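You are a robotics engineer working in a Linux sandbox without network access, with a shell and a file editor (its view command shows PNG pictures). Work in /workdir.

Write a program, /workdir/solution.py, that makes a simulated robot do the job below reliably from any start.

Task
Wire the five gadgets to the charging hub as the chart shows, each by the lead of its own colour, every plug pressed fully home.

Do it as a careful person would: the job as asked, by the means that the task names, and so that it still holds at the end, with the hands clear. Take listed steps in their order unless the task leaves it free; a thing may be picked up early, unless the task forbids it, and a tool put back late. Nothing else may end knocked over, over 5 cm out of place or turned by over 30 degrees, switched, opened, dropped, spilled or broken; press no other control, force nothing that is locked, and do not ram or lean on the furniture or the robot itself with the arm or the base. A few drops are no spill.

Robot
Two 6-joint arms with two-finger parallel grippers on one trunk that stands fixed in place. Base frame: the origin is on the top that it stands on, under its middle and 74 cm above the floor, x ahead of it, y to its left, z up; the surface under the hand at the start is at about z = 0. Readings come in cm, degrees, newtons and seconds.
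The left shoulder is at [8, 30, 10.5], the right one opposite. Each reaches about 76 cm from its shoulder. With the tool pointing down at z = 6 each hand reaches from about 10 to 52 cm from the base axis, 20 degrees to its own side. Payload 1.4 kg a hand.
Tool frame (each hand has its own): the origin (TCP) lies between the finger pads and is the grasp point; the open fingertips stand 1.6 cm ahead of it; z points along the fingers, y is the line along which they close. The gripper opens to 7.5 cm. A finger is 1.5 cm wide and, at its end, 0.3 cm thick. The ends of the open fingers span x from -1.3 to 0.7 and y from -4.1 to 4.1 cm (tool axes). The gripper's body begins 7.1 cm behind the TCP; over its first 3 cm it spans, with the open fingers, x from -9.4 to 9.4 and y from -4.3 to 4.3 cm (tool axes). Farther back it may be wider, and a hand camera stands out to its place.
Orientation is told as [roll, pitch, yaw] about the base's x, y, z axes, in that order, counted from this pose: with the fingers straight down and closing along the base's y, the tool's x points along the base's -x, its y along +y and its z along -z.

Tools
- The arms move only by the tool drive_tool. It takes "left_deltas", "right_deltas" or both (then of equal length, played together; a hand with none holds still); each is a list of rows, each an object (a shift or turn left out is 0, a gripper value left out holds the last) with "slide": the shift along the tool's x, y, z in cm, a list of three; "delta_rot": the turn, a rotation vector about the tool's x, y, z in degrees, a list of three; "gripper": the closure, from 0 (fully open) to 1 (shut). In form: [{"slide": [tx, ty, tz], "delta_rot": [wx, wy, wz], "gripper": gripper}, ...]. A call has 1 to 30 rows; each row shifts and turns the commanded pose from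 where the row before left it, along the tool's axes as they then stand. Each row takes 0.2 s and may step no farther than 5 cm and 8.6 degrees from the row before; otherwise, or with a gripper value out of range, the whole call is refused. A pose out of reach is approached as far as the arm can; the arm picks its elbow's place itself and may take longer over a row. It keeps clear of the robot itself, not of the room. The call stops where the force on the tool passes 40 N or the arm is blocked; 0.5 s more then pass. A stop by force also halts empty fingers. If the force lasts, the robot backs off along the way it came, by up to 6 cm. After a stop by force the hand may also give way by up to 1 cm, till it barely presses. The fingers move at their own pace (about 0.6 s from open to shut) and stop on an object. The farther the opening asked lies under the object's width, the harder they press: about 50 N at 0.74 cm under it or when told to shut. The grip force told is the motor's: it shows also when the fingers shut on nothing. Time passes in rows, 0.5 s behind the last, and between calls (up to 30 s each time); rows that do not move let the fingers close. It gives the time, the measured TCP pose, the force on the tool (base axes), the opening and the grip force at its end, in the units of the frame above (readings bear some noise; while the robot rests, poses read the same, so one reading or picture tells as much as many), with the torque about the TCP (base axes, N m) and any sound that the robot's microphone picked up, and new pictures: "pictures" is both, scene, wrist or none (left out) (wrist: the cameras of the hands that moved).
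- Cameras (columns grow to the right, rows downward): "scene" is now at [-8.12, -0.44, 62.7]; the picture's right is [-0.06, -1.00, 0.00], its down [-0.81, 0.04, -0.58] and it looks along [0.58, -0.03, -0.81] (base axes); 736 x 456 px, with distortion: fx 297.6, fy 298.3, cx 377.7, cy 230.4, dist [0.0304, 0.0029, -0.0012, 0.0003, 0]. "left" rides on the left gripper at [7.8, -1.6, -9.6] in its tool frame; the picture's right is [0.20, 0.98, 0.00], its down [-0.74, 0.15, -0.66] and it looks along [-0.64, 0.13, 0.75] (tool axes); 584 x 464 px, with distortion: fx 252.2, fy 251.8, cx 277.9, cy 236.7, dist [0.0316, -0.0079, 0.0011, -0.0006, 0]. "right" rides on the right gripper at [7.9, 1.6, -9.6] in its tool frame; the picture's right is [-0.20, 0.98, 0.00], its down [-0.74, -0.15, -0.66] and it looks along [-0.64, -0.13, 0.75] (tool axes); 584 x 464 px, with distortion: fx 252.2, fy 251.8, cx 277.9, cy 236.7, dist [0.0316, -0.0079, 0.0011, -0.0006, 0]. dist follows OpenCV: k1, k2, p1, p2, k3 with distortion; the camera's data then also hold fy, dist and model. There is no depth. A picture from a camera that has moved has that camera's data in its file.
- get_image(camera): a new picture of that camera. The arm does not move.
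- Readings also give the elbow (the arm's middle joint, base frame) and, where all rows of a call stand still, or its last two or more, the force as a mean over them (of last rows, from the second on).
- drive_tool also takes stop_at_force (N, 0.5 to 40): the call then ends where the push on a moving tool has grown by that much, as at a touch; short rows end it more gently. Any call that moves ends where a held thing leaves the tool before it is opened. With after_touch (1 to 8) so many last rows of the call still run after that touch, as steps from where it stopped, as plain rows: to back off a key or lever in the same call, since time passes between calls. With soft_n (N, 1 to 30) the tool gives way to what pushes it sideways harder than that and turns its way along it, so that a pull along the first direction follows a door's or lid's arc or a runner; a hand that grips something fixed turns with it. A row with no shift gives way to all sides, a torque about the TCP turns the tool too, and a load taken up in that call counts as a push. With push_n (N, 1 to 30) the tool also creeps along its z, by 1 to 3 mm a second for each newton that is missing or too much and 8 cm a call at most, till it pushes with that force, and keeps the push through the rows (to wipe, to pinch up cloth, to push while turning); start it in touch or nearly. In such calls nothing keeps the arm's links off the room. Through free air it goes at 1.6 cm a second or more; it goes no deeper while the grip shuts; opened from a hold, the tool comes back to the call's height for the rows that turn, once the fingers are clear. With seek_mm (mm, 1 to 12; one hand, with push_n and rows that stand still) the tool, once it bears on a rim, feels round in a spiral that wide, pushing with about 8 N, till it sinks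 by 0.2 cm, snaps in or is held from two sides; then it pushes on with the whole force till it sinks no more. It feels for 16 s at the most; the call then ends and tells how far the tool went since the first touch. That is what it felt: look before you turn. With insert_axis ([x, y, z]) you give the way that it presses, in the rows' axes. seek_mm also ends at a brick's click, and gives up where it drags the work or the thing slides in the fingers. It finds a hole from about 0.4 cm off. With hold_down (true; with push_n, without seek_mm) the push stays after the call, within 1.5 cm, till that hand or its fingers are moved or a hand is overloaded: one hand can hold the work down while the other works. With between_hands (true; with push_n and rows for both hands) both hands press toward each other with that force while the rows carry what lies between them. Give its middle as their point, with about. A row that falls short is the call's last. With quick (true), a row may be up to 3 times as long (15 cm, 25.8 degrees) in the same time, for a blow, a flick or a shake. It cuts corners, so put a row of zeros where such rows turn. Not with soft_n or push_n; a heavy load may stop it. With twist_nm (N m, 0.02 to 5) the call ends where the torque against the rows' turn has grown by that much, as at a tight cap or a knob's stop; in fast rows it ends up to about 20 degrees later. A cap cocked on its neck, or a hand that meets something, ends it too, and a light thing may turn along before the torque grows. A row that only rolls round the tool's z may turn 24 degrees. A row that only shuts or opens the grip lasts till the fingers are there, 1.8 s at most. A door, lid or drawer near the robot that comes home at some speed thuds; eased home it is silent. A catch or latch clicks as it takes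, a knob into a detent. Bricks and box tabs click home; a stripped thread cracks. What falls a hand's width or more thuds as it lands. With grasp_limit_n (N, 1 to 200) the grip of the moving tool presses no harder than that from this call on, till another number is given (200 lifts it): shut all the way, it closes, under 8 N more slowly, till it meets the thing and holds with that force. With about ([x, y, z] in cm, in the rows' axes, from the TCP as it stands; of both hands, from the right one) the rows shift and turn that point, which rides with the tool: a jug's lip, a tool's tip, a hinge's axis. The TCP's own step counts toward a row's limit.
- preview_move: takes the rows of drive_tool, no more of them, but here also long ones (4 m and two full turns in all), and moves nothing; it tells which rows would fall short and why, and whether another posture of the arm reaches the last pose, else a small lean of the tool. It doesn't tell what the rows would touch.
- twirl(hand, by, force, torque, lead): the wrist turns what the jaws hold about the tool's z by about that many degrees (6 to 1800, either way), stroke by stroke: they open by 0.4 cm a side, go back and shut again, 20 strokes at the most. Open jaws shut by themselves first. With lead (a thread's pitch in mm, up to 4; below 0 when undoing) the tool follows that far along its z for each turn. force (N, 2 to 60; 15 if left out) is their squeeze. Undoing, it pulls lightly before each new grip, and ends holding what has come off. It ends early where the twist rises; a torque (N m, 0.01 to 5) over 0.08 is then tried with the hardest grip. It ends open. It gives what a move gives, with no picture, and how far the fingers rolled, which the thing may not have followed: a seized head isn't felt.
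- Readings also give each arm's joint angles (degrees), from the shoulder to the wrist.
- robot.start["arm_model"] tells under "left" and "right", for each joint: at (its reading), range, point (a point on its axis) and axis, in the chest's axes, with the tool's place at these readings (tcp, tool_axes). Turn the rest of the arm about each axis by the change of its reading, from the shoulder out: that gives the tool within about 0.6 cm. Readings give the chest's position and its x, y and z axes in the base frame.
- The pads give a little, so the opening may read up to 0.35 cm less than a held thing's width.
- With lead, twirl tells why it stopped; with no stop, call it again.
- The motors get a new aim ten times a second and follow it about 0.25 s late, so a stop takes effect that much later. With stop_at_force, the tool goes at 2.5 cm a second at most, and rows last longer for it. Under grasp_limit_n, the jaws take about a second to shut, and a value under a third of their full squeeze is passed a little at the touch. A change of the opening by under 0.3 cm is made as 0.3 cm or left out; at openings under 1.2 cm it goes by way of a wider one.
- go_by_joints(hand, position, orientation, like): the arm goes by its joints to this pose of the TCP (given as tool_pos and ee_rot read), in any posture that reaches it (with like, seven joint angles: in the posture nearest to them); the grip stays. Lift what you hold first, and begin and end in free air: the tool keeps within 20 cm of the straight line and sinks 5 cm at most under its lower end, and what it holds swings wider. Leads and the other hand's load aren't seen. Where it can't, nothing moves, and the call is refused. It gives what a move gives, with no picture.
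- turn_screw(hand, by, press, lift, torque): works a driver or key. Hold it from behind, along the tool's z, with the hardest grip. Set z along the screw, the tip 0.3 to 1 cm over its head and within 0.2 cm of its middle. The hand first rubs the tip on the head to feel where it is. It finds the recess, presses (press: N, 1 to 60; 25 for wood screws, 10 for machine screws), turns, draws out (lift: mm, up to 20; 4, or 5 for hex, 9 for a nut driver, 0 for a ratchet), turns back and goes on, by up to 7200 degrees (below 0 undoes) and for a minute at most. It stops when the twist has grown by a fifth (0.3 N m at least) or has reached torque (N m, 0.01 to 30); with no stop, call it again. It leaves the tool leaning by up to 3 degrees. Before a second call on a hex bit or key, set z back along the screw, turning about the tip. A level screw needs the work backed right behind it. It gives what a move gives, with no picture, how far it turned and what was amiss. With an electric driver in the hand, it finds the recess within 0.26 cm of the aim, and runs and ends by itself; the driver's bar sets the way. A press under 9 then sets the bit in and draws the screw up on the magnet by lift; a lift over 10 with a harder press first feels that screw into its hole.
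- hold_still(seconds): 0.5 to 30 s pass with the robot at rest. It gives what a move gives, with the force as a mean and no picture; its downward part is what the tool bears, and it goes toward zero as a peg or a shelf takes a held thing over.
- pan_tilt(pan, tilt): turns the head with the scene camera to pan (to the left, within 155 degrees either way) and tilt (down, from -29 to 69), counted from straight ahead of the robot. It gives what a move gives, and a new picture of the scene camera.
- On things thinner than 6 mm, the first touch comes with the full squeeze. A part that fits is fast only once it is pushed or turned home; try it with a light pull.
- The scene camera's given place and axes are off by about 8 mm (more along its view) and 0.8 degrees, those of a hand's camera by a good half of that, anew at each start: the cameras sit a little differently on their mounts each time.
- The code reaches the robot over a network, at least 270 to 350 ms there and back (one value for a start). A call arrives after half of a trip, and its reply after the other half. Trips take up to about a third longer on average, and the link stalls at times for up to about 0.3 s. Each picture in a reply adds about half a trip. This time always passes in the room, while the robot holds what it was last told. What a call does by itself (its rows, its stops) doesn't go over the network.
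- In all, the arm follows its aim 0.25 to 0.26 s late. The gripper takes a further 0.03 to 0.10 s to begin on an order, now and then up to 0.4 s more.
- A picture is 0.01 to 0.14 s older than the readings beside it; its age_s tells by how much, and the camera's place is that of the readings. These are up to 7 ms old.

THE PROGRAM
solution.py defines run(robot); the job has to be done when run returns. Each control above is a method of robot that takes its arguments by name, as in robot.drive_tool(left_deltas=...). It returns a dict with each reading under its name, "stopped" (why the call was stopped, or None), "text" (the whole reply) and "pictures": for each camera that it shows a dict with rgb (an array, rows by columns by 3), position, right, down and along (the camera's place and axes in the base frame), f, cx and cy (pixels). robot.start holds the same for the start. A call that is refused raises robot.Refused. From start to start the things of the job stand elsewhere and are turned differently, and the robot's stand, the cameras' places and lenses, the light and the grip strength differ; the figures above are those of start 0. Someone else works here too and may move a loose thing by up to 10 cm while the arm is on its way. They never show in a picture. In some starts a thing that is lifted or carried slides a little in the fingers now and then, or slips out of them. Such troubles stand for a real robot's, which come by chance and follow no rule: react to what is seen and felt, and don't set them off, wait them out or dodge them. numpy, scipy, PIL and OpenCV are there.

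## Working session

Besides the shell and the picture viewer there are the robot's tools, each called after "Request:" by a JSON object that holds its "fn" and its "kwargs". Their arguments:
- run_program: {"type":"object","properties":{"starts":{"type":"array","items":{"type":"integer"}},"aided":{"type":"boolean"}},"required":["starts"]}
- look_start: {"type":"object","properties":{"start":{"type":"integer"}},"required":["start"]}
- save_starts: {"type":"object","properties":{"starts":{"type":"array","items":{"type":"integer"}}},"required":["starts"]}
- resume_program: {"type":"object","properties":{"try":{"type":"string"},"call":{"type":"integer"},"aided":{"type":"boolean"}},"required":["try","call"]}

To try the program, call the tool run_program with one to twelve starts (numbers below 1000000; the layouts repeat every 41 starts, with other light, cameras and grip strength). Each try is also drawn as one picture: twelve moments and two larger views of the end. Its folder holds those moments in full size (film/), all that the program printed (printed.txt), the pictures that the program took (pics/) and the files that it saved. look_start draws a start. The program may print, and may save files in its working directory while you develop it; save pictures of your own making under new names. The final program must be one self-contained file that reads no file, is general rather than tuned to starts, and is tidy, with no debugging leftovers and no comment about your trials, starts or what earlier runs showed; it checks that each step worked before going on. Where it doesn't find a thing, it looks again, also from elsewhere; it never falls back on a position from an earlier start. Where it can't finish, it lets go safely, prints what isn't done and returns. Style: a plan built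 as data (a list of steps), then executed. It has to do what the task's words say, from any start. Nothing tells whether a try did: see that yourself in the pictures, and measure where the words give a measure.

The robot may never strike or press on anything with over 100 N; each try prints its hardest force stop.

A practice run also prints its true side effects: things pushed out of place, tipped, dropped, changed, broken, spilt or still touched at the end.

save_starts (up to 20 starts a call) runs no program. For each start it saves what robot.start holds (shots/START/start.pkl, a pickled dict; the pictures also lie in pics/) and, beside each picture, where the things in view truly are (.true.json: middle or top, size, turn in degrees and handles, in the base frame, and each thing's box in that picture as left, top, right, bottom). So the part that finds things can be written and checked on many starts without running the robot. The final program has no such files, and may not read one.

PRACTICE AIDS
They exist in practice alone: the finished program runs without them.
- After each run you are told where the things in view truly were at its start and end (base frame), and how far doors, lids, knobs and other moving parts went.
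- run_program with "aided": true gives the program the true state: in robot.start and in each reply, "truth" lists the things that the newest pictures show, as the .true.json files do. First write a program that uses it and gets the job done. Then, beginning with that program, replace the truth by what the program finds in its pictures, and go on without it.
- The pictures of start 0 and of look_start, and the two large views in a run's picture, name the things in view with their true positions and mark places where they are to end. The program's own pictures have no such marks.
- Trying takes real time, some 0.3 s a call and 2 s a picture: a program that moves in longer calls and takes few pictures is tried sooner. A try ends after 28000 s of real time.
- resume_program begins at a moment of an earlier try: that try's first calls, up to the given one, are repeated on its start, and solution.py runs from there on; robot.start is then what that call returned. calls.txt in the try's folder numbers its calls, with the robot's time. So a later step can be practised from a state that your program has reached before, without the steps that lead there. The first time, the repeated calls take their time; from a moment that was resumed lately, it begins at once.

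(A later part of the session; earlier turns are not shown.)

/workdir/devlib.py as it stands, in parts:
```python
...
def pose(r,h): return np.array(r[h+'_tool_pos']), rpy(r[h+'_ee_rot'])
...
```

Request:
{"fn": "run_program", "kwargs": {"starts": [0,3,21], "aided": true}}

```text
start 0: the program ran to its end; ended at 131 s after 80 calls; force stops 1, the hardest at 40 N; side effects: none; picture: runs/005_start0/film.png
truly, at the start (base frame, cm): red lead middle [21.7, 26.8, 0.2]; red small plug middle [23.9, 40.2, 0.6], turned 0.0 degrees; blue lead middle [30.1, 24.4, 0.2]; blue wide plug middle [29.6, 34.5, 0.5], turned -10.0 degrees; blue small plug middle [33.9, 33.6, 0.5], turned -10.0 degrees; white lead middle [24.0, -9.8, 0.2]; white wide plug middle [21.2, -0.1, 0.5], turned 4.0 degrees; white small plug middle [25.6, 0.0, 0.5], turned 4.0 degrees; yellow lead middle [15.7, -26.2, 0.2]; yellow wide plug middle [13.3, -12.3, 0.5], turned 1.0 degrees; yellow small plug middle [17.7, -12.2, 0.6], turned 1.0 degrees; green lead middle [35.9, -27.3, 0.2]; green wide plug middle [37.0, -13.8, 0.5], turned 12.0 degrees; green small plug middle [41.3, -13.0, 0.5], turned 12.0 degrees; emergency lantern middle [45.6, -22.6, 7.5], turned -85.0 degrees; pocket radio middle [45.0, 32.5, 4.3], turned -94.0 degrees
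truly, at the end (base frame, cm): red lead middle [21.7, 26.8, 0.2]; red wide plug middle [19.5, 40.2, 0.5], turned 0.0 degrees; red small plug middle [23.9, 40.2, 0.6], turned 0.0 degrees; blue lead middle [23.2, 27.1, 0.5]; blue wide plug middle [28.1, 35.7, 0.6], turned -36.0 degrees; blue small plug middle [29.5, 34.5, 0.5], turned -30.0 degrees; white lead middle [24.0, -9.8, 0.2]; white wide plug middle [21.2, -0.1, 0.5], turned 4.0 degrees; white small plug middle [25.6, 0.0, 0.5], turned 4.0 degrees; yellow lead middle [15.7, -26.2, 0.2]; yellow wide plug middle [13.3, -12.3, 0.5], turned 1.0 degrees; yellow small plug middle [17.7, -12.2, 0.6], turned 1.0 degrees; green lead middle [36.1, -26.5, 0.2]; green wide plug middle [37.1, -13.4, 0.5], turned 16.0 degrees; green small plug middle [41.4, -12.2, 0.5], turned 14.0 degrees; towel middle [36.1, -59.3, 1.3], its own corners [[26.4, -47.3, 0.9], [22.1, -67.6, 0.9], [48.7, -70.3, 0.5], [46.6, -47.3, 0.4]], 46% lying open
.95] [31.9, -15.1, 18.5] F [-0.2, 0.9, -0.7] w 7.1  82.1
56 l [31.6 11.6  6.6] err [ 0.31 24.21 -2.75] [31.8, -15.2, 18.5] F [1.0, -0.6, 0.9] w 7.1  83.2
57 l [31.6 11.6  6.4] err [ 0.23 24.22 -2.75] [31.8, -15.2, 18.6] F [1.6, 0.1, 0.9] w 7.1  84.3
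58 l [31.6 11.6  6.2] err [ 0.28 24.32 -2.66] [31.7, -15.5, 18.7] F [0.0, -0.3, 1.0] w 7.1  85.4
59 l [31.6 11.6  6. ] err [ 0.15 24.35 -2.72] [31.7, -15.4, 18.7] F [0.2, -0.9, 0.3] w 7.1  86.5
60 l [31.6 11.6  5.8] err [ 0.05 24.38 -2.63] [31.8, -15.3, 18.6] F [0.6, -1.4, 3.0] w 7.1  87.6
61 l [31.6 11.6  5.6] err [ 0.06 24.4  -2.43] [31.8, -15.2, 18.5] F [1.4, -1.9, 3.5] w 7.1  88.7
62 l [24. 30. 22.] err [ 2.96  8.28 -6.34] [31.3, -2.8, 25.7] F [-0.4, -0.7, -1.4] w 7.1  90.8
63 l [14. 52. 22.] err [ 11.42 -12.22  -5.06] [29.8, -6.9, 31.1] F [1.5, -0.8, 1.4] w 7.1  92.2
64 r [ 24. -30.  22.] err [ 1.08  0.47 -5.35] [0.6, 0.6, 0.6] F [-1.2, -0.7, -0.1] w 7.5  95.1
65 r [ 30. -30.  12.] err [ 1.65  0.64 -5.25] [0.2, -24.4, 0.7] F [2.9, -0.5, 1.7] w 7.5  96.9
66 r [ 33. -30.   6.] err [ 1.54  0.73 -4.67] [0.1, -25.2, 10.3] F [-3.6, 1.7, 8.8] w 7.48  98.7
67 r [ 33. -20.   6.] err [ 1.48 -1.59 -4.41] [-4.7, -25.7, 1.6] F [-5.3, -8.2, 9.4] w 7.43  100.5
68 r [ 33. -12.   7.] err [ 1.08 -0.11 -5.29] [-1.1, -30.1, -13.6] F [-1.7, -3.8, 1.8] w 7.5  102.2
69 r [34. -4.  6.] err [ 1.25 -1.55 -4.23] [-3.8, -25.3, 0.9] F [-2.5, -6.9, 7.2] w 7.43  103.9
70 r [34.  4.  6.] err [ 0.75 -6.04 -3.22] [-15.1, -25.6, -2.9] F [-2.2, -12.5, 7.4] w 7.39  105.6
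71 r [33. 12.  7.] err [ 1.05 -0.9  -4.84] [-3.4, -25.1, 1.7] F [-2.3, -4.8, -1.4] w 7.5  107.3
72 r [30.  0. 14.] err [ 1.28  1.07 -5.47] [0.2, -15.3, 25.2] F [1.2, 2.9, 0.5] w 7.5  109.4
73 r [30. -8. 18.] err [ 1.29  0.84 -5.3 ] [-0.1, -39.2, 1.1] F [2.0, 0.9, 0.8] w 7.5  111.7
74 r [ 33. -18.  20.] err [ 1.02  0.71 -5.35] [0.0, -19.8, 30.3] F [-2.3, -1.0, -1.5] w 7.5  113.9
75 r [ 25. -15.  10.] err [ 1.38  0.67 -4.82] [0.9, -24.5, -19.5] F [0.3, -0.4, 0.3] w 7.5  116.6
76 r [28. -5.  8.] err [ 1.23  0.29 -5.12] [-0.1, -25.2, -59.1] F [-0.5, -3.2, -0.4] w 7.5  118.8
77 r [ 28. -15.   8.] err [ 1.42  0.76 -5.27] [0.1, -25.2, 60.4] F [0.4, 1.1, -1.1] w 7.5  123.6
78 r [ 30. -25.  22.] err [ 1.34  0.85 -5.77] [0.4, -29.4, 21.3] F [-0.9, -0.3, -0.1] w 7.5  125.9
79 r [ 24. -30.  22.] err [ 1.29  0.78 -5.41] [0.4, 0.2, 1.2] F [-2.4, 0.2, -1.1] w 7.5  128.2
80 r [ 14. -52.  22.] err [ 1.64  0.78 -5.3 ] [-0.3, 0.5, -58.6] F [-1.3, 2.8, -2.7] w 7.5  130.9
real 204.90038561820984

start 3: the program ran to its end; ended at 130 s after 80 calls; force stops 1, the hardest at 40 N; side effects: none; picture: runs/005_start3/film.png
truly, at the start (base frame, cm): red lead middle [26.6, 28.3, 0.2]; red wide plug middle [28.5, 41.7, 0.5], turned -17.0 degrees; red small plug middle [32.7, 40.5, 0.6], turned -17.0 degrees; blue lead middle [35.8, 15.1, 0.2]; blue wide plug middle [31.1, 24.1, 0.5], turned 15.0 degrees; blue small plug middle [35.4, 25.1, 0.5], turned 15.0 degrees; white lead middle [28.0, 1.1, 0.2]; white wide plug middle [28.2, 11.2, 0.5], turned -13.0 degrees; white small plug middle [32.4, 10.1, 0.5], turned -13.0 degrees; yellow lead middle [22.5, -30.9, 0.4]; yellow wide plug middle [18.2, -17.5, 0.5], turned 11.0 degrees; yellow small plug middle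 [21.5, -17.0, 0.6], turned 9.0 degrees; green lead middle [26.2, -26.5, 0.3]; green wide plug middle [30.4, -12.2, 0.5], turned -21.0 degrees; green small plug middle [34.2, -13.9, 0.5], turned -30.0 degrees; emergency lantern middle [46.6, -23.3, 7.5], turned -88.0 degrees
truly, at the end (base frame, cm): red lead middle [29.6, 33.2, 0.3]; red wide plug middle [41.9, 31.2, 0.5], turned -74.0 degrees; red small plug middle [42.1, 27.9, 0.6], turned -118.0 degrees; blue lead middle [34.3, 21.2, 0.2]; blue wide plug middle [30.3, 31.2, 0.5], turned 7.0 degrees; blue small plug middle [34.5, 30.2, 0.5], turned 25.0 degrees; white lead middle [28.0, 1.0, 0.2]; white wide plug middle [28.2, 11.2, 0.5], turned -13.0 degrees; white small plug middle [32.3, 9.8, 0.5], turned -12.0 degrees; yellow lead middle [22.6, -30.9, 0.4]; yellow wide plug middle [18.2, -17.5, 0.5], turned 11.0 degrees; yellow small plug middle [21.5, -17.0, 0.6], turned 9.0 degrees; green lead middle [26.5, -26.5, 0.3]; green wide plug middle [30.4, -12.2, 0.5], turned -22.0 degrees; green small plug middle [34.2, -13.7, 0.5], turned -20.0 degrees; towel middle [36.1, -59.3, 1.3], its own corners [[26.4, -47.3, 0.9], [22.1, -67.6, 0.9], [48.7, -70.3, 0.5], [46.6, -47.3, 0.4]], 46% lying open
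[-1.0, 0.5, -0.8] w 7.18  80.6
56 l [31.6 11.6  6.6] err [-1.23 28.75  2.25] [36.5, -23.4, 13.8] F [0.9, -1.9, 0.5] w 7.18  81.7
57 l [31.6 11.6  6.4] err [-1.12 28.82  2.36] [36.5, -23.6, 13.7] F [-0.7, -1.4, 1.2] w 7.18  82.8
58 l [31.6 11.6  6.2] err [-1.24 28.96  2.32] [36.6, -23.5, 13.8] F [0.5, -1.4, 2.1] w 7.18  83.8
59 l [31.6 11.6  6. ] err [-1.22 29.11  2.41] [36.7, -23.6, 13.7] F [2.0, -0.8, 1.8] w 7.18  84.9
60 l [31.6 11.6  5.8] err [-1.26 29.08  2.53] [36.7, -23.5, 13.7] F [0.1, -0.1, 1.0] w 7.18  85.9
61 l [31.6 11.6  5.6] err [-1.28 29.22  2.51] [36.7, -23.6, 13.7] F [-0.2, -1.2, 1.3] w 7.18  87.0
62 l [24. 30. 22.] err [ 0.11 11.78 -1.  ] [34.8, -12.1, 21.9] F [-1.2, -0.4, -2.4] w 7.18  89.1
63 l [14. 52. 22.] err [-6.76 -3.48  8.88] [2.8, -29.5, 82.0] F [8.7, -16.2, -3.2] w 7.07  91.8
64 r [ 24. -30.  22.] err [ 1.09  0.62 -5.12] [0.4, 0.1, 0.5] F [-2.2, -0.2, -2.2] w 7.49  94.5
65 r [ 30. -30.  12.] err [ 1.62  0.69 -4.98] [0.7, -24.4, 0.4] F [1.1, 0.1, 0.5] w 7.49  96.1
66 r [ 33. -30.   6.] err [ 1.27  0.59 -3.82] [0.5, -25.6, 10.6] F [-6.1, -2.8, 14.0] w 7.49  98.0
67 r [ 33. -20.   6.] err [ 0.43 -7.32 -3.07] [-21.7, -22.8, 6.6] F [-5.7, -16.7, 20.5] w 7.3  99.8
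68 r [ 33. -12.   7.] err [ 0.22 -6.45 -4.22] [-19.0, -32.0, -7.9] F [-3.1, -10.7, 9.0] w 7.41  101.5
69 r [34. -4.  6.] err [ 0.94 -6.54 -3.24] [-17.2, -24.6, 6.1] F [-0.6, -12.5, 13.6] w 7.37  103.2
70 r [34.  4.  6.] err [ 0.8  -6.16 -3.35] [-15.8, -26.1, -2.3] F [-2.6, -11.0, 6.8] w 7.41  104.8
71 r [33. 12.  7.] err [ 0.96 -0.86 -4.53] [-2.7, -25.7, 2.1] F [-2.1, -4.8, 0.2] w 7.49  106.5
72 r [30.  0. 14.] err [ 1.34  1.3  -5.36] [-0.1, -15.3, 25.5] F [3.0, 3.4, 2.2] w 7.49  108.5
73 r [30. -8. 18.] err [ 1.19  0.74 -5.57] [-0.1, -39.2, 1.2] F [0.4, 3.2, 1.1] w 7.49  110.7
74 r [ 33. -18.  20.] err [ 1.23  0.63 -5.25] [0.0, -20.5, 30.4] F [-2.5, -0.5, -1.3] w 7.49  112.9
75 r [ 25. -15.  10.] err [ 1.27  0.67 -5.08] [0.6, -24.9, -19.3] F [0.9, 0.7, 1.2] w 7.49  115.6
76 r [28. -5.  8.] err [ 1.33  0.43 -4.96] [0.5, -25.1, -59.3] F [-1.0, -1.0, -0.3] w 7.49  117.9
77 r [ 28. -15.   8.] err [ 1.41  0.66 -5.46] [0.1, -25.2, 60.3] F [0.8, 0.7, 0.2] w 7.49  122.5
78 r [ 30. -25.  22.] err [ 1.45  0.69 -5.83] [0.6, -29.6, 21.3] F [0.5, 0.2, -1.7] w 7.49  124.7
79 r [ 24. -30.  22.] err [ 1.33  0.68 -5.56] [0.7, -0.2, 1.1] F [-3.0, -0.1, -1.2] w 7.49  127.0
80 r [ 14. -52.  22.] err [ 1.69  0.89 -5.43] [0.4, 0.2, -59.0] F [-1.2, 3.7, -1.4] w 7.49  129.9
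real 218.68243074417114

start 21: the program ran to its end; ended at 125 s after 80 calls; force stops 0; side effects: none; picture: runs/005_start21/film.png
truly, at the start (base frame, cm): red lead middle [14.6, 15.8, 0.2]; red wide plug middle [21.1, 27.7, 0.5], turned -38.0 degrees; red small plug middle [24.6, 25.0, 0.6], turned -38.0 degrees; blue lead middle [32.1, 12.7, 0.2]; blue wide plug middle [32.0, 22.8, 0.5], turned -12.0 degrees; blue small plug middle [36.3, 21.7, 0.5], turned -12.0 degrees; white lead middle [32.5, -10.8, 0.2]; white wide plug middle [32.6, -0.7, 0.5], turned -13.0 degrees; white small plug middle [36.9, -1.8, 0.5], turned -13.0 degrees; yellow lead middle [19.2, -37.1, 0.2]; yellow wide plug middle [15.8, -23.5, 0.5], turned 5.0 degrees; yellow small plug middle [20.1, -23.1, 0.6], turned 5.0 degrees; green lead middle [35.9, -27.9, 0.2]; green wide plug middle [36.3, -13.7, 0.5], turned 5.0 degrees; green small plug middle [40.6, -13.4, 0.5], turned 5.0 degrees; wifi router middle [48.1, -22.2, 7.3], turned -90.0 degrees
truly, at the end (base frame, cm): red lead middle [14.6, 15.8, 0.2]; red wide plug middle [21.1, 27.7, 0.5], turned -38.0 degrees; red small plug middle [24.6, 25.0, 0.6], turned -38.0 degrees; blue lead middle [28.8, 14.2, 0.2]; blue wide plug middle [32.0, 23.2, 0.5], turned -32.0 degrees; blue small plug middle [35.8, 22.0, 0.5], turned -36.0 degrees; white lead middle [37.1, 2.2, 0.2]; white wide plug middle [28.0, 6.3, 0.5], turned 48.0 degrees; white small plug middle [31.1, 10.4, 0.5], turned 49.0 degrees; yellow lead middle [19.2, -37.1, 0.2]; yellow wide plug middle [15.8, -23.5, 0.5], turned 5.0 degrees; yellow small plug middle [20.1, -23.1, 0.6], turned 5.0 degrees; green lead middle [36.0, -27.7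, 0.2]; green wide plug middle [37.1, -13.4, 0.5], turned 0.0 degrees; green small plug middle [40.6, -13.4, 0.5], turned 5.0 degrees; mosquito trap middle [43.3, -43.7, 6.8], turned -79.0 degrees
.2, 7.7] F [-0.4, 0.4, -2.0] w 7.52  78.7
56 l [31.6 11.6  6.6] err [ 0.    2.41 -2.42] [-5.0, -27.2, 7.7] F [0.5, -0.3, -0.9] w 7.52  79.8
57 l [31.6 11.6  6.4] err [ 0.08  2.36 -2.2 ] [-5.1, -27.3, 7.8] F [0.0, 0.5, 0.9] w 7.52  80.8
58 l [31.6 11.6  6.2] err [ 0.26  2.2  -1.95] [-5.6, -27.8, 8.0] F [0.5, -0.2, 1.6] w 7.52  81.8
59 l [31.6 11.6  6. ] err [ 0.31  2.15 -1.78] [-5.8, -27.9, 8.1] F [0.7, 1.0, 0.7] w 7.52  82.8
60 l [31.6 11.6  5.8] err [ 0.33  2.16 -1.7 ] [-5.8, -28.0, 8.1] F [0.9, 0.6, 1.2] w 7.52  83.8
61 l [31.6 11.6  5.6] err [ 0.35  2.17 -1.74] [-5.8, -28.0, 8.1] F [0.4, 0.4, 0.4] w 7.52  84.8
62 l [24. 30. 22.] err [-2.59  2.47 -4.52] [-4.5, -3.2, 5.7] F [-0.9, -1.5, -1.2] w 7.52  87.5
63 l [14. 52. 22.] err [  5.71 -15.51  -4.83] [-4.8, -3.0, 14.9] F [8.6, -13.6, 1.6] w 7.52  88.8
64 r [ 24. -30.  22.] err [ 0.85  0.3  -4.96] [0.2, 0.3, 0.7] F [-1.7, -0.8, -0.8] w 7.52  91.5
65 r [ 30. -30.  12.] err [ 1.22  0.41 -4.79] [0.1, -24.5, 0.8] F [0.4, -1.8, 1.5] w 7.52  93.1
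66 r [ 33. -30.   6.] err [ 0.77  0.53 -3.66] [0.1, -25.0, 10.1] F [-8.5, -2.2, 12.4] w 7.48  94.6
67 r [ 33. -20.   6.] err [-0.24 -7.33 -3.07] [-21.6, -22.6, 6.4] F [-5.2, -16.7, 16.3] w 7.32  96.5
68 r [ 33. -12.   7.] err [-0.23 -5.09 -4.3 ] [-15.4, -31.1, -7.6] F [-3.4, -9.1, 6.6] w 7.44  98.0
69 r [34. -4.  6.] err [ 0.51 -7.1  -3.2 ] [-17.7, -24.1, 5.7] F [-3.3, -14.8, 12.0] w 7.36  99.6
70 r [34.  4.  6.] err [ 0.3  -6.24 -3.22] [-16.0, -26.0, -2.0] F [-3.1, -9.4, 8.0] w 7.44  101.2
71 r [33. 12.  7.] err [ 0.88 -0.76 -4.31] [-2.1, -25.8, 1.3] F [-2.8, -6.0, -0.7] w 7.52  102.7
72 r [30.  0. 14.] err [ 0.85  0.82 -5.21] [-0.2, -15.3, 25.8] F [2.1, 2.2, 0.3] w 7.52  104.7
73 r [30. -8. 18.] err [ 0.88  0.45 -4.96] [-0.6, -39.4, 1.4] F [2.4, 1.3, 2.0] w 7.52  106.8
74 r [ 33. -18.  20.] err [ 0.84  0.54 -4.95] [-0.1, -20.5, 30.6] F [-2.4, -0.7, -1.9] w 7.52  109.0
75 r [ 25. -15.  10.] err [ 1.07  0.41 -4.44] [0.2, -24.9, -19.2] F [1.1, -1.1, 0.6] w 7.52  111.5
76 r [28. -5.  8.] err [ 0.78  0.12 -4.68] [0.6, -25.5, -59.4] F [-1.3, -3.3, 0.1] w 7.52  113.7
77 r [ 28. -15.   8.] err [ 1.15  0.57 -4.85] [-0.4, -25.0, 60.3] F [1.4, 1.3, 0.4] w 7.52  118.3
78 r [ 30. -25.  22.] err [ 1.05  0.7  -5.37] [0.2, -29.2, 22.0] F [0.0, 1.6, -1.8] w 7.52  120.4
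79 r [ 24. -30.  22.] err [ 1.08  0.55 -4.89] [0.3, -0.1, 1.6] F [-1.9, 0.5, -2.3] w 7.52  122.6
80 r [ 14. -52.  22.] err [ 1.32  0.55 -4.84] [-0.2, 0.3, -58.5] F [-0.5, 3.5, -2.6] w 7.52  125.2
real 197.7191309928894
```

```bash
cd /workdir; ls runs; tail -qn1 runs/*/printed.txt
```

```text
004_start0
005_start0
005_start21
005_start3
right hand would fall short: row 1 (row 1: the arm would meet the robot's body; short by 48.7 cm and 0.0 degrees; no clear posture reaches the last pose from here; it does with the tool turned by [25.0, 17.0, 0.0] degrees about the base axes)
real 204.90038561820984
real 197.7191309928894
real 218.68243074417114
```

```bash
cd /workdir; head -14 runs/005_start0/printed.txt | cut -c1-220; echo; head -12 runs/005_start21/printed.txt | cut -c1-220; python3 - <<'E'
import pickle
L=pickle.load(open('runs/005_start0/log.pkl','rb'))
for i in (5,6):
    print([l for l in L[i]['r']['text'].split('\n') if not l.startswith(('left_','right_','chest','head','t:'))], L[i]['r']['left_joint angles'],L[i]['r']['right_joint angles'])
E
```

```text
1 l [36.39 29.58 20.54] err [ 1.81  0.03 -5.42] [-0.3, 1.4, 0.2] F [0.9, 0.4, -1.1] w 7.5  1.2
2 l [24. 30. 22.] err [ 2.2  -0.04 -5.01] [0.0, -0.6, 0.3] F [1.4, -0.2, 1.8] w 7.5  3.0
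3 r [ 35.4  -22.28  20.56] err [ 1.9  -0.22 -5.89] [-0.5, 2.7, 0.1] F [-0.3, 0.2, -1.5] w 7.5  4.3
4 r [ 24. -30.  22.] err [ 2.19  0.09 -5.15] [-0.1, -0.7, -0.1] F [2.4, 1.0, 1.0] w 7.5  6.2
5 r [ 14. -52.  22.] err [ 1.69  0.41 -5.31] [-0.3, 0.3, -59.2] F [-0.2, 0.6, -0.7] w 7.5  8.9
6 l [14. 52. 22.] err [ 4.48 -8.89 -4.41] [-0.1, 2.9, 38.8] F [1.4, 1.3, 1.4] w 7.5 stopped in row 9 (left hand): the arm was blocked (forearm on something outside); the commanded pose is now the measured one 11.5
10 l [24. 30. 22.] err [-5.47 13.11 -4.42] [-0.1, 2.8, 38.7] F [2.3, 1.3, 2.3] w 7.5  18.0
11 l [30. 30. 12.] err [-7.62 15.79 -4.12] [-0.2, -21.0, 38.1] F [-0.5, -6.9, 3.9] w 7.46  19.8
12 l [33. 30.  6.] err [-9.46 15.63 -4.5 ] [-3.8, -17.7, 29.3] F [-6.3, -12.5, 11.9] w 7.39  21.5
13 l [33. 20.  6.] err [-8.67 24.37 -3.47] [19.8, -15.7, 32.9] F [-15.1, 7.1, 17.4] w 7.31  23.4
14 l [33. 12.  7.] err [ 1.9  23.29 -4.84] [5.1, -27.8, 51.5] F [-2.2, -0.2, 0.5] w 7.5  25.1
15 l [34.  4.  6.] err [ 5.53 26.89 -3.41] [4.9, -21.7, 39.8] F [-14.1, 6.1, 10.4] w 7.37  26.7
16 l [34. -4.  6.] err [ 4.71 33.3  -1.3 ] [23.3, -19.6, 41.6] F [-20.4, 14.4, 13.4] w 7.22  28.4
17 l [ 33. -12.   7.] err [ 5.56 41.47  0.72] [39.5, -9.8, 26.9] F [2.4, 3.1, 1.4] w 7.48 stopped in row 3 (left hand): the force on the tool passed its limit at 40 N (the readings are from after the stop); the commanded

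1 l [36.68 29.54 20.5 ] err [ 1.7   0.02 -5.27] [-0.3, 1.3, 0.0] F [-2.3, -1.1, -2.6] w 7.52  1.1
2 l [24. 30. 22.] err [ 2.04 -0.22 -4.6 ] [-0.2, -0.4, 0.1] F [1.4, -0.4, 1.4] w 7.52  2.9
3 r [ 35.85 -22.11  20.41] err [ 2.11 -0.08 -5.43] [0.4, 0.6, 0.0] F [-0.4, -0.8, -0.8] w 7.52  4.1
4 r [ 24. -30.  22.] err [ 2.    0.05 -4.66] [0.3, -0.4, 0.1] F [1.5, 0.8, 1.0] w 7.52  5.9
5 r [ 14. -52.  22.] err [ 1.48  0.24 -4.79] [0.0, 0.0, -59.2] F [-1.0, 1.5, -2.5] w 7.52  8.6
6 l [14. 52. 22.] err [  9.08 -15.81  -4.2 ] [-6.3, -2.2, 15.6] F [0.8, -2.4, 0.2] w 7.52 stopped in row 7 (left hand): the arm was blocked (forearm on something outside); the commanded pose is now the measured one 10.6
10 l [24. 30. 22.] err [-2.11  2.64 -4.1 ] [-5.2, -3.7, 5.9] F [1.5, 1.9, 2.4] w 7.52  17.0
11 l [30. 30. 12.] err [-1.79  2.45 -3.67] [-5.0, -27.9, 7.7] F [2.0, 1.2, 1.1] w 7.52  18.6
12 l [33. 30.  6.] err [-1.39  2.34 -3.17] [-4.5, -29.3, -1.7] F [0.4, 0.4, 2.0] w 7.52  20.2
13 l [33. 20.  6.] err [-0.62  2.35 -2.87] [-5.7, -28.4, 7.9] F [-2.2, 1.4, -0.4] w 7.52  21.9
14 l [33. 12.  7.] err [ 0.05  2.52 -2.19] [-6.8, -31.6, 23.7] F [-1.4, 2.1, -1.0] w 7.52  23.5
15 l [34.  4.  6.] err [ 1.11  2.71 -1.35] [-5.6, -28.6, 9.1] F [-1.1, 2.4, -0.7] w 7.52  25.0
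["right joints allow a turn about the tool's z of: [130.0, -120.0]"] [0.0, -5.4, 0.0, 99.4, 85.4, 90.0, 0.4] [-64.6, 2.6, 0.0, 92.4, 85.2, 90.3, -5.4]
["left joints allow a turn about the tool's z of: [0.0, 0.0]", 'the left forearm leant on something, up to 36 N', 'hardest press of base, trunk or arm so far: 33 N', 'stops so far: 1', 'stopped in row 9 (left hand): the arm was blocked (forearm on something outside); the commanded pose is now the measured one'] [-44.7, -6.8, 0.0, 99.9, 89.8, 90.3, -5.9] [-64.7, 2.6, 0.0, 92.4, 85.2, 90.2, -5.3]
```

```bash
cd /workdir; python3 - <<'E'
import pickle, numpy as np
from devlib import *
np.set_printoptions(precision=3,suppress=True,linewidth=170)
L=pickle.load(open('runs/005_start0/log.pkl','rb'))
print([l for l in L[1]['r']['text'].split('\n') if not l.startswith(('left_','right_','chest','head','t:'))], L[1]['r']['left_joint angles'], [k for k in L[1]['r'] if not k.startswith(('left_','right_'))])
def fk(m,q,chest):
    R=np.eye(3);t=np.zeros(3)
    for i in range(7):
        a=np.array(m['axis'][i]);
        if not a.any(): continue
        Ri=Rot.from_rotvec(a/np.linalg.norm(a)*np.radians(q[i]-m['at'][i])).as_matrix(); p=np.array(m['point'][i])
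        t=t+R@(p-Ri@p); R=R@Ri
    return R@np.array(m['tcp'])+t+chest, R@np.array(m['tool_axes']).T
for s in (0,3,21):
  L=pickle.load(open(f'runs/005_start{s}/log.pkl','rb'))
  for h in('left','right'):
    m=L[0]['r']['arm_model'][h]; E=[]
    for l in L:
        r=l['r']; p,R=fk(m,r[h+'_joint angles'],np.array(r['chest position'])); p1,R1=pose(r,h)
        E.append(np.r_[p1-p,Rot.from_matrix(R1@R.T).as_rotvec(degrees=True)])
    E=np.array(E); print(s,h,E.mean(0),E.std(0),abs(E).max(0))
    q0=[0,0,0,90,90,90,0]
    print('   zero', fk(m,q0,np.array([0.01,0,10.49]))[0])
for s in range(0,41,4):
    d=pickle.load(open(f'shots/{s}/start.pkl','rb')); P=d['pictures']
    print(s,d['chest position'],d['left_tool_pos'],d['right_tool_pos'],d['head pan, tilt'],P['scene']['position'],P['scene']['f'],P['left']['f'],P['right']['f'],P['scene']['rgb'].shape[:2],P['left']['rgb'].shape[:2])
    p,R=pose(d,'left'); print('     ',R.T@(P['left']['position']-p),R.T@P['left']['along'],P['left']['cx'],P['left']['cy'],P['left']['dist'])
L=pickle.load(open(f'runs/005_start21/log.pkl','rb'))
for i in range(25,62):
    r=L[i]['r']; print(i,L[i]['cmd']['left'][0],pose(r,'left')[0],r['left_joint angles'])
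E
```

```text
['left hand out of reach, approached as far as the arm can: row 2 (row 2: joint 4 at its end (1 is at the shoulder); short by 2.4 cm and 0.0 degrees)', "left joints allow a turn about the tool's z of: [120.0, -120.0]"] [0.4, 23.0, 0.0, 71.1, 87.3, 89.7, 0.6] ['stopped', 'text', 't', 'left hand out of reach, approached as far as the arm can', "left joints allow a turn about the tool's z of", 'chest position', 'chest axes', 'head pan, tilt', 'truth', 'pictures']
0 left [-0.007  0.001  0.021 -0.006 -0.022  0.005] [0.021 0.018 0.02  0.039 0.06  0.05 ] [0.066 0.06  0.072 0.096 0.167 0.103]
   zero [28.107 29.995 18.86 ]
0 right [-0.047 -0.002  0.004  0.004  0.019  0.002] [0.021 0.013 0.013 0.033 0.03  0.034] [0.092 0.059 0.049 0.126 0.161 0.113]
   zero [ 28.117 -29.997  18.863]
3 left [ 0.01  -0.001  0.002 -0.003  0.006  0.001] [0.018 0.014 0.014 0.032 0.047 0.046] [0.052 0.042 0.036 0.069 0.156 0.126]
   zero [28.11  29.996 18.868]
3 right [ 0.032 -0.03   0.023 -0.067 -0.009 -0.008] [0.019 0.016 0.016 0.039 0.034 0.025] [0.071 0.054 0.042 0.1   0.122 0.109]
   zero [ 28.103 -29.996  18.858]
21 left [-0.    -0.008  0.001 -0.014 -0.01  -0.004] [0.02  0.018 0.021 0.041 0.052 0.04 ] [0.049 0.046 0.055 0.112 0.129 0.114]
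   zero [28.114 29.996 18.865]
21 right [-0.014  0.002  0.004  0.012 -0.005 -0.019] [0.013 0.011 0.014 0.021 0.021 0.038] [0.029 0.04  0.064 0.102 0.084 0.106]
   zero [ 28.106 -30.002  18.867]
0 [0.01, 0.0, 10.49] [39.39, 29.58, 12.54] [38.4, -22.28, 12.56] [-3.2, 54.3] [-8.12 -0.44 62.7 ] 297.6 252.2 252.2 (456, 736) (464, 584)
      [ 7.747 -1.564 -9.571] [-0.642  0.134  0.755] 277.9 236.7 [ 0.032 -0.008  0.001 -0.001  0.   ]
4 [-0.01, -0.0, 10.49] [39.68, 29.51, 12.6] [38.73, -22.23, 12.54] [-5.1, 58.4] [-8.63 -0.66 62.16] 349.4 252.2 252.2 (456, 736) (464, 584)
      [ 7.76  -1.557 -9.569] [-0.643  0.133  0.755] 277.9 236.7 [ 0.032 -0.008  0.001 -0.001  0.   ]
8 [-0.01, -0.01, 10.49] [39.67, 29.58, 12.19] [30.62, -29.59, 12.76] [-11.3, 53.6] [-8.18 -1.56 62.8 ] 276.2 252.2 252.2 (456, 736) (464, 584)
      [ 7.786 -1.603 -9.551] [-0.643  0.133  0.754] 277.9 236.7 [ 0.032 -0.008  0.001 -0.001  0.   ]
12 [-0.0, 0.01, 10.5] [39.65, 29.47, 12.62] [39.68, -29.53, 12.37] [40.8, 50.1] [-9.67  5.46 63.3 ] 306.9 252.2 252.2 (456, 736) (464, 584)
      [ 7.728 -1.57  -9.577] [-0.643  0.132  0.754] 277.9 236.7 [ 0.032 -0.008  0.001 -0.001  0.   ]
16 [0.0, 0.0, 10.51] [39.79, 29.45, 11.65] [38.62, -22.14, 12.39] [1.2, 52.6] [-7.91  0.17 62.93] 299.9 252.2 252.2 (456, 736) (464, 584)
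      [ 7.763 -1.553 -9.55 ] [-0.644  0.135  0.753] 277.9 236.7 [ 0.032 -0.008  0.001 -0.001  0.   ]
20 [0.0, 0.01, 10.52] [39.34, 29.57, 12.55] [30.36, -29.58, 12.65] [-2.9, 53.1] [-7.97 -0.42 62.88] 301.3 252.2 252.2 (456, 736) (464, 584)
      [ 7.781 -1.587 -9.557] [-0.642  0.133  0.755] 277.9 236.7 [ 0.032 -0.008  0.001 -0.001  0.   ]
24 [-0.01, 0.01, 10.5] [39.72, 29.56, 12.14] [38.64, -22.12, 12.42] [-17.4, 59.6] [-9.09 -2.16 62.  ] 282.1 252.2 252.2 (456, 736) (464, 584)
      [ 7.803 -1.573 -9.549] [-0.643  0.134  0.754] 277.9 236.7 [ 0.032 -0.008  0.001 -0.001  0.   ]
28 [0.0, 0.01, 10.51] [39.84, 29.5, 11.68] [39.59, -29.59, 12.39] [60.8, 58.7] [-12.41   6.42  62.1 ] 276.9 252.2 252.2 (456, 736) (464, 584)
      [ 7.757 -1.594 -9.583] [-0.644  0.133  0.753] 277.9 236.7 [ 0.032 -0.008  0.001 -0.001  0.   ]
32 [-0.01, 0.03, 10.49] [39.68, 29.58, 12.61] [30.3, -29.6, 12.76] [-4.9, 53.0] [-7.98 -0.68 62.89] 309.4 252.2 252.2 (456, 736) (464, 584)
      [ 7.766 -1.563 -9.591] [-0.643  0.132  0.754] 277.9 236.7 [ 0.032 -0.008  0.001 -0.001  0.   ]
36 [0.0, 0.02, 10.5] [39.8, 29.55, 12.07] [39.27, -29.58, 12.68] [-9.2, 63.7] [-9.39 -1.07 61.5 ] 327.9 252.2 252.2 (456, 736) (464, 584)
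      [ 7.753 -1.597 -9.542] [-0.643  0.135  0.753] 277.9 236.7 [ 0.032 -0.008  0.001 -0.001  0.   ]
40 [0.0, 0.02, 10.49] [39.76, 29.53, 12.25] [30.65, -29.61, 12.66] [-5.3, 61.8] [-9.08 -0.64 61.73] 305.9 252.2 252.2 (456, 736) (464, 584)
      [ 7.773 -1.55  -9.555] [-0.643  0.132  0.754] 277.9 236.7 [ 0.032 -0.008  0.001 -0.001  0.   ]
25 [32. 12.  6.] [31.96 14.47  3.93] [33.5, -5.0, 0.0, 131.0, 28.7, 103.6, 36.9]
26 [32.2 12.   6. ] [31.94 14.47  3.68] [33.4, -4.5, 0.0, 130.9, 28.7, 103.6, 36.8]
27 [32.4 12.   6. ] [32.13 14.49  3.64] [33.2, -4.1, 0.0, 130.6, 28.5, 103.6, 36.8]
28 [32.6 12.   6. ] [32.32 14.45  3.74] [33.1, -3.9, 0.0, 130.3, 28.5, 103.6, 36.7]
29 [32.8 12.   6. ] [32.47 14.48  3.75] [32.9, -3.7, 0.0, 130.1, 28.5, 103.6, 36.6]
30 [33. 12.  6.] [32.67 14.49  3.76] [32.7, -3.3, 0.0, 129.7, 28.5, 103.6, 36.5]
31 [32.8 12.   6. ] [32.66 14.42  3.76] [32.8, -3.2, 0.0, 129.7, 28.4, 103.6, 36.5]
32 [32.6 12.   6. ] [32.67 14.37  3.74] [32.9, -3.2, 0.0, 129.6, 28.4, 103.6, 36.5]
33 [32.4 12.   6. ] [32.64 14.3   3.76] [33.0, -3.2, 0.0, 129.6, 28.5, 103.6, 36.6]
34 [32.2 12.   6. ] [32.61 14.21  3.75] [33.2, -3.2, 0.0, 129.6, 28.5, 103.6, 36.8]
35 [32. 12.  6.] [32.53 14.09  3.79] [33.4, -3.2, 0.0, 129.6, 28.5, 103.6, 37.0]
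36 [31.8 12.   6. ] [32.34 14.07  3.81] [33.7, -3.6, 0.0, 129.9, 28.5, 103.7, 37.2]
37 [31.6 12.   6. ] [32.16 14.04  3.86] [33.9, -4.0, 0.0, 130.2, 28.5, 103.7, 37.4]
38 [31.6 12.2  6. ] [32.04 14.19  3.73] [33.8, -4.3, 0.0, 130.6, 28.5, 103.7, 37.4]
39 [31.6 12.4  6. ] [31.99 14.33  3.74] [33.6, -4.5, 0.0, 130.9, 28.5, 103.7, 37.3]
40 [31.6 12.6  6. ] [31.93 14.5   3.74] [33.5, -4.8, 0.0, 131.1, 28.5, 103.7, 37.2]
41 [31.6 12.8  6. ] [31.89 14.73  3.72] [33.1, -5.1, 0.0, 131.5, 28.5, 103.7, 36.9]
42 [31.6 13.   6. ] [31.86 15.    3.7 ] [32.7, -5.5, 0.0, 131.8, 28.5, 103.7, 36.6]
43 [31.6 12.8  6. ] [31.87 14.98  3.69] [32.8, -5.4, 0.0, 131.8, 28.5, 103.7, 36.7]
44 [31.6 12.6  6. ] [31.82 14.91  3.67] [33.0, -5.4, 0.0, 131.8, 28.5, 103.7, 36.7]
45 [31.6 12.4  6. ] [31.73 14.77  3.67] [33.3, -5.4, 0.0, 131.8, 28.5, 103.7, 36.9]
46 [31.6 12.2  6. ] [31.69 14.57  3.63] [33.6, -5.2, 0.0, 131.7, 28.5, 103.7, 37.1]
47 [31.6 12.   6. ] [31.78 14.33  3.78] [33.9, -5.0, 0.0, 131.2, 28.6, 103.8, 37.3]
48 [31.6 11.8  6. ] [31.76 14.17  3.78] [34.2, -4.8, 0.0, 131.0, 28.6, 103.9, 37.6]
49 [31.6 11.6  6. ] [31.79 13.95  3.77] [34.5, -4.4, 0.0, 130.7, 28.7, 104.0, 38.0]
50 [31.6 11.6  6.2] [31.86 13.88  3.97] [34.5, -4.4, 0.0, 130.2, 29.2, 104.0, 38.0]
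51 [31.6 11.6  6.4] [31.72 13.97  3.92] [34.6, -4.4, 0.0, 130.2, 29.7, 104.0, 38.0]
52 [31.6 11.6  6.6] [31.7  13.93  4.05] [34.6, -4.4, 0.0, 129.9, 30.0, 104.0, 38.1]
53 [31.6 11.6  6.8] [31.63 13.99  4.11] [34.6, -4.4, 0.0, 129.6, 30.6, 104.0, 38.1]
54 [31.6 11.6  7. ] [31.6 14.   4.2] [34.6, -4.5, 0.0, 129.4, 31.0, 104.0, 38.1]
55 [31.6 11.6  6.8] [31.6  14.01  4.19] [34.6, -4.5, 0.0, 129.4, 31.0, 104.0, 38.1]
56 [31.6 11.6  6.6] [31.6  14.01  4.18] [34.6, -4.5, 0.0, 129.4, 31.0, 104.0, 38.1]
57 [31.6 11.6  6.4] [31.68 13.96  4.2 ] [34.6, -4.4, 0.0, 129.4, 30.8, 104.0, 38.1]
58 [31.6 11.6  6.2] [31.86 13.8   4.25] [34.7, -4.4, 0.0, 129.5, 30.1, 104.0, 38.2]
59 [31.6 11.6  6. ] [31.91 13.75  4.22] [34.7, -4.4, 0.0, 129.6, 29.8, 104.0, 38.2]
60 [31.6 11.6  5.8] [31.93 13.76  4.1 ] [34.7, -4.3, 0.0, 129.9, 29.4, 104.0, 38.2]
61 [31.6 11.6  5.6] [31.95 13.77  3.86] [34.6, -4.1, 0.0, 130.3, 28.7, 104.0, 38.2]
```

```bash
cd /workdir; cat > kin.py <<'E'
import numpy as np
from scipy.spatial.transform import Rotation as Rot
SIDE = {"left": 1.0, "right": -1.0}
UPPER, FORE, CRANK, WRIST, HAND, OFFSET = 26.4, 24.5, 6.0, 7.4, 16.55, 4.39
SHOULDER_Z=10.49
DOWN=np.diag([-1.,1,-1])
def rz(a):
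    c,s=np.cos(np.radians(a)),np.sin(np.radians(a)); return np.array([[c,-s,0],[s,c,0],[0,0,1]])
def ry(a):
    c,s=np.cos(np.radians(a)),np.sin(np.radians(a)); return np.array([[c,0,s],[0,1,0],[-s,0,c]])
def rx(a):
    c,s=np.cos(np.radians(a)),np.sin(np.radians(a)); return np.array([[1,0,0],[0,c,-s],[0,s,c]])
def fk(hand,q,K=None):
    U,F,C,W,H,O,Z=K if K is not None else (UPPER,FORE,CRANK,WRIST,HAND,OFFSET,SHOULDER_Z)
    R=rz(q[0]); sh=np.array([6,30*SIDE[hand],Z])+R@[2,0,0]
    R=R@ry(q[1]); el=sh+R@[0,0,U]
    R=R@ry(q[2]); wr=el+R@[-C,0,F]
    R=R@ry(q[3]); w2=wr+R@[0,0,W]
    R=R@rx(q[4])@rz(q[5])
    return w2+R@[O,0,H],R,(sh,el,wr,w2)
def joints(hand,j):
    s=SIDE[hand]
    return np.array([-s*j[0],j[1],j[3],j[4],SG[hand][0]*(j[5]-90),SG[hand][1]*j[6]])
SG={'left':(-1,-1),'right':(1,1)}
E
python3 - <<'E'
import pickle, numpy as np, itertools
from devlib import *
import kin
from scipy.optimize import least_squares
np.set_printoptions(precision=3,suppress=True,linewidth=170)
L=sum([pickle.load(open(f'runs/005_start{s}/log.pkl','rb')) for s in (0,21)],[])
for h in('left','right'):
  for sg in itertools.product((1,-1),repeat=2):
    kin.SG[h]=sg
    def res(K):
        E=[]
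        for l in L:
            r=l['r']; p,R,_=kin.fk(h,kin.joints(h,r[h+'_joint angles']),K); p1,R1=pose(r,h)
            E.append(np.r_[p1-p,Rot.from_matrix(R1@R.T).as_rotvec(degrees=True)])
        return np.ravel(E)
    K0=np.array([26.4,24.5,6,7.4,16.55,4.39,10.49])
    if res(K0).std()<1:
        s=least_squares(res,K0); print(h,sg,s.x,s.fun.reshape(-1,6).std(0),res(K0).reshape(-1,6).std(0))
E
```

```text
left (-1, -1) [26.396 24.501  6.014  7.383 16.627  4.403 10.481] [0.02  0.019 0.02  0.04  0.056 0.046] [0.025 0.031 0.021 0.04  0.056 0.046]
right (1, 1) [26.417 24.536  5.949  7.401 16.691  4.445 10.607] [0.018 0.014 0.015 0.028 0.028 0.037] [0.025 0.014 0.015 0.028 0.028 0.037]
```

```bash
cd /workdir; cat > kin.py <<'E'
import numpy as np
from scipy.spatial.transform import Rotation as Rot
SIDE = {"left": 1.0, "right": -1.0}
UPPER, FORE, CRANK, WRIST, HAND, OFFSET, SHOULDER_Z = 26.4, 24.5, 6.0, 7.4, 16.6, 4.4, 10.5
DOWN=np.diag([-1.,1,-1])
LOW=np.array([-145,-86,4,-86,-86,-116.]); HIGH=np.array([145,116,173,86,86,116.])
def rz(a):
    c,s=np.cos(np.radians(a)),np.sin(np.radians(a)); return np.array([[c,-s,0],[s,c,0],[0,0,1]])
def ry(a):
    c,s=np.cos(np.radians(a)),np.sin(np.radians(a)); return np.array([[c,0,s],[0,1,0],[-s,0,c]])
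def rx(a):
    c,s=np.cos(np.radians(a)),np.sin(np.radians(a)); return np.array([[1,0,0],[0,c,-s],[0,s,c]])
def fk(hand,q):
    R=rz(q[0]); sh=np.array([6,30*SIDE[hand],SHOULDER_Z])+R@[2,0,0]
    R=R@ry(q[1]); el=sh+R@[0,0,UPPER]
    R=R@ry(q[2]); wr=el+R@[-CRANK,0,FORE]
    R=R@ry(q[3]); w2=wr+R@[0,0,WRIST]
    R=R@rx(q[4])@rz(q[5])
    return w2+R@[OFFSET,0,HAND],R
def joints(hand,j):
    s=SIDE[hand]
    return np.array([-s*j[0],j[1],j[3],j[4],-s*(j[5]-90),-s*j[6]])
def ik(hand,p,R):
    w=p-R@[OFFSET,0,HAND]-[6,30*SIDE[hand],SHOULDER_Z]
    a=np.degrees(np.arctan2(w[1],w[0])); M=rz(-a)@R
    psi=np.degrees(np.arctan2(M[0,2],M[2,2]))%360
    if psi>300: psi-=360
    q4=np.degrees(np.arcsin(np.clip(-M[1,2],-1,1))); q5=np.degrees(np.arctan2(M[1,0],M[1,1]))
    u=np.hypot(w[0],w[1])-2-WRIST*np.sin(np.radians(psi)); v=w[2]-WRIST*np.cos(np.radians(psi))
    F=np.hypot(FORE,CRANK); c=(u*u+v*v-UPPER**2-F**2)/(2*UPPER*F)
    if abs(c)>1: return None
    b=np.arccos(c); q1=np.degrees(np.arctan2(u,v)-np.arctan2(F*np.sin(b),UPPER+F*c)); q2=np.degrees(b+np.arctan2(CRANK,FORE))
    return np.array([a,q1,q2,psi-q1-q2,q4,q5])
def ok(q): return q is not None and (q>LOW).all() and (q<HIGH).all()
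def aim(yaw,tilt,roll=0): return rz(yaw)@rx(roll)@ry(-tilt)@DOWN
E
cat > devlib.py <<'E'
import numpy as np, time, pickle
from kin import *
def rpy(r): return Rot.from_euler('xyz',r,degrees=True).as_matrix()@DOWN
def pose(r,h): return np.array(r[h+'_tool_pos']), rpy(r[h+'_ee_rot'])
def to_rows(poses):
    return [dict(slide=(R0.T@(p1-p0)).tolist(),delta_rot=Rot.from_matrix(R0.T@R1).as_rotvec(degrees=True).tolist()) for (p0,R0),(p1,R1) in zip(poses,poses[1:])]
def line(p0,R0,p1,R1,step=3,ang=7):
    rv=Rot.from_matrix(R0.T@R1).as_rotvec()
    n=int(max(1,np.ceil(np.linalg.norm(p1-p0)/step),np.ceil(np.degrees(np.linalg.norm(rv))/ang)))
    return [(p0+(p1-p0)*i/n,R0@Rot.from_rotvec(rv*i/n).as_matrix()) for i in range(n+1)]
def jline(h,q0,q1):
    for n in range(1,60):
        P=[fk(h,q0+(q1-q0)*i/n) for i in range(n+1)]
        if all(np.linalg.norm(r['slide'])<4 and np.linalg.norm(r['delta_rot'])<8 for r in to_rows(P)): return P
class Dev:
    def __init__(s,robot):
        s.robot=robot; s.r=robot.start; s.log=[dict(kind='start',r=s.r)]
        s.cmd={h:pose(s.r,h) for h in('left','right')}; s.f=open('log.txt','w')
    def say(s,*a): print(*a,file=s.f,flush=True)
    def call(s,name,**k):
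        s.r=getattr(s.robot,name)(**k)
        t=[l for l in s.r['text'].split('\n') if not l.startswith(('left_','right_','chest','head','t:','left joints','right joints'))]
        if t: s.say('   ##',t)
        if s.r['stopped'] or 'out of reach' in s.r['text']:
            for h in s.cmd:
                if h+'_deltas' in k: s.cmd[h]=pose(s.r,h)
        s.log.append(dict(kind=name,args=k,r=s.r,cmd={h:(p.copy(),R.copy()) for h,(p,R) in s.cmd.items()})); return s.r
    def play(s,h,P,g=None,extra=0,**k):
        rw=to_rows(P)+[{}]*extra
        if g is not None: rw[0]=dict(rw[0],gripper=g)
        s.cmd[h]=P[-1]
        while len(rw)>30:
            s.call('drive_tool',**{h+'_deltas':rw[:30]}); rw=rw[30:]
        r=s.call('drive_tool',**{h+'_deltas':rw},**k)
        s.say(len(s.log)-1,h[0],np.round(P[-1][0],2),'err',np.round(pose(r,h)[0]-P[-1][0],2),r[h+'_ee_rot'],'F',r[h+'_wrist_force'],'w',r[h+'_width'],r[h+'_gripper_force'],r['t'])
        return r
    def go(s,h,p,R,step=3,**k):
        P=line(*s.cmd[h],np.array(p,float),R,step=step)
        if not all(ok(ik(h,*x)) for x in P[1:]): s.say('UNREACHABLE',p,[ik(h,*x) for x in P[1:] if not ok(ik(h,*x))][0]); return None
        return s.play(h,P,**k)
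    def goq(s,h,q,**k): return s.play(h,jline(h,ik(h,*s.cmd[h]),np.array(q,float)),**k)
    def goj(s,h,p,R,**k):
        q=ik(h,np.array(p,float),R)
        if not ok(q): s.say('UNREACHABLE',p,q); return None
        return s.goq(h,q,**k)
    def save(s): pickle.dump(s.log,open('log.pkl','wb'))
E
python3 - <<'E'
from devlib import *
np.set_printoptions(precision=1,suppress=True,linewidth=170)
q=np.array([20,10,100,40,20,30.]); print(ik('left',*fk('left',q)))
for q in ([0,-60,120,60,0,0],[0,-40,110,70,0,0],[0,-30,80,60,0,0],[0,-20,60,85,0,0],[0,-70,130,30,0,0]): print(q,fk('left',q)[0],fk('left',q)[1][:,2])
for p,R in [([43,4,3.5],aim(0,42)),([43,-12,3.5],aim(0,42)),([43,72,3.5],aim(0,42)),([30,33,1.3],aim(90,42)),([21,-1,1.3],aim(90,42)),([20,39,1.3],aim(90,42)),([13,-13,1.3],aim(90,42)),([41,-14,1.3],aim(90,42)),([12,67,1.3],aim(70,42)),([30,33,6],aim(90,42))]:
    print(p,ik('left',np.array(p),R),ik('right',np.array(p),R))
E
cat > solution.py <<'E'
import sys; sys.path.insert(0,'/workdir')
from devlib import *
def run(robot):
    d=Dev(robot)
    for h,s in(('left',1),('right',-1)):
        d.goj(h,[30,30*s,24],aim(0,30))
        d.goq(h,[0,-70,130,60,0,0])
    d.call('pan_tilt',pan=0,tilt=55); d.call('pan_tilt',pan=0,tilt=25)
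    for h,s in(('left',1),('right',-1)):
        d.goj(h,[30,30*s,14],aim(0,35))
        for p,y,t in [([37,30,7],0,42),([37,32,4],-12,42),([38,20,4],0,42),([37,12,9],15,35),([39,4,4],0,42),([38,-4,6],10,42),([38,-12,4],0,42),([30,0,14],-25,20),([32,8,18],0,45),([33,18,20],-30,20),([25,15,10],20,25),([28,5,8],60,35),([28,15,8],-60,35),([33,25,26],-20,25),([30,10,28],0,10)]:
            if y*s<-50 and h=='right' or y*s>50 and h=='left' or True:
                d.goj(h,[p[0],p[1]*s,p[2]],aim(y*s,t),pictures='wrist')
        d.goj(h,[30,30*s,14],aim(0,35))
        d.goq(h,[0,-70,130,60,0,0])
    d.goj('left',[30,12,8],aim(0,42))
    d.goj('right',[27,-8,17],aim(90,45),pictures='wrist')
    d.goj('right',[27,-6,10],aim(90,45),pictures='wrist')
    d.go('left',*d.cmd['left'],g=0.8,extra=3); d.call('get_image',camera='right'); d.call('get_image',camera='left')
    d.save()
E
```

```text
[ 20.  10. 100.  40.  20.  30.]
[0, -60, 120, 60, 0, 0] [21.9 30.  25.3] [ 0.9  0.  -0.5]
[0, -40, 110, 70, 0, 0] [24.1 30.  23.5] [ 0.6  0.  -0.8]
[0, -30, 80, 60, 0, 0] [30.8 30.  41.4] [ 0.9  0.  -0.3]
[0, -20, 60, 85, 0, 0] [27.3 30.  40.6] [ 0.8  0.  -0.6]
[0, -70, 130, 30, 0, 0] [25.4 30.  32.6] [ 1.  0. -0.]
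[43, 4, 3.5] [-41.7  21.8 105.5  18.8 -26.4 -33.5] [49.4 34.3 86.  29.4 30.5 40.9]
[43, -12, 3.5] [-55.2  51.2  56.3  45.3 -33.3 -46.9] [ 31.7  11.8 119.5  11.2  20.6  24.6]
[43, 72, 3.5] [55.2 51.2 56.3 45.3 33.3 46.9] None
[30, 33, 1.3] [ -11.4    4.6  130.    55.4  -41.  -105.2] None
[21, -1, 1.3] [ -68.9   48.7   68.1  103.2  -14.  -164. ] [ 54.7  -2.6 141.    5.3 -22.8 -27.8]
[20, 39, 1.3] [  4.7 -25.9 153.7  47.9 -41.8 -83.6] None
[13, -13, 1.3] None [ 52.6 -47.  164.3  27.1 -24.  -29.6]
[41, -14, 1.3] None [ 13.1  21.9 108.2  38.4 -40.7 -72.6]
[12, 67, 1.3] [ 83.6   5.2 134.   -0.4   9.1  10.2] None
[30, 33, 6] [ -11.4   -0.1  123.1   67.   -41.  -105.2] None
```

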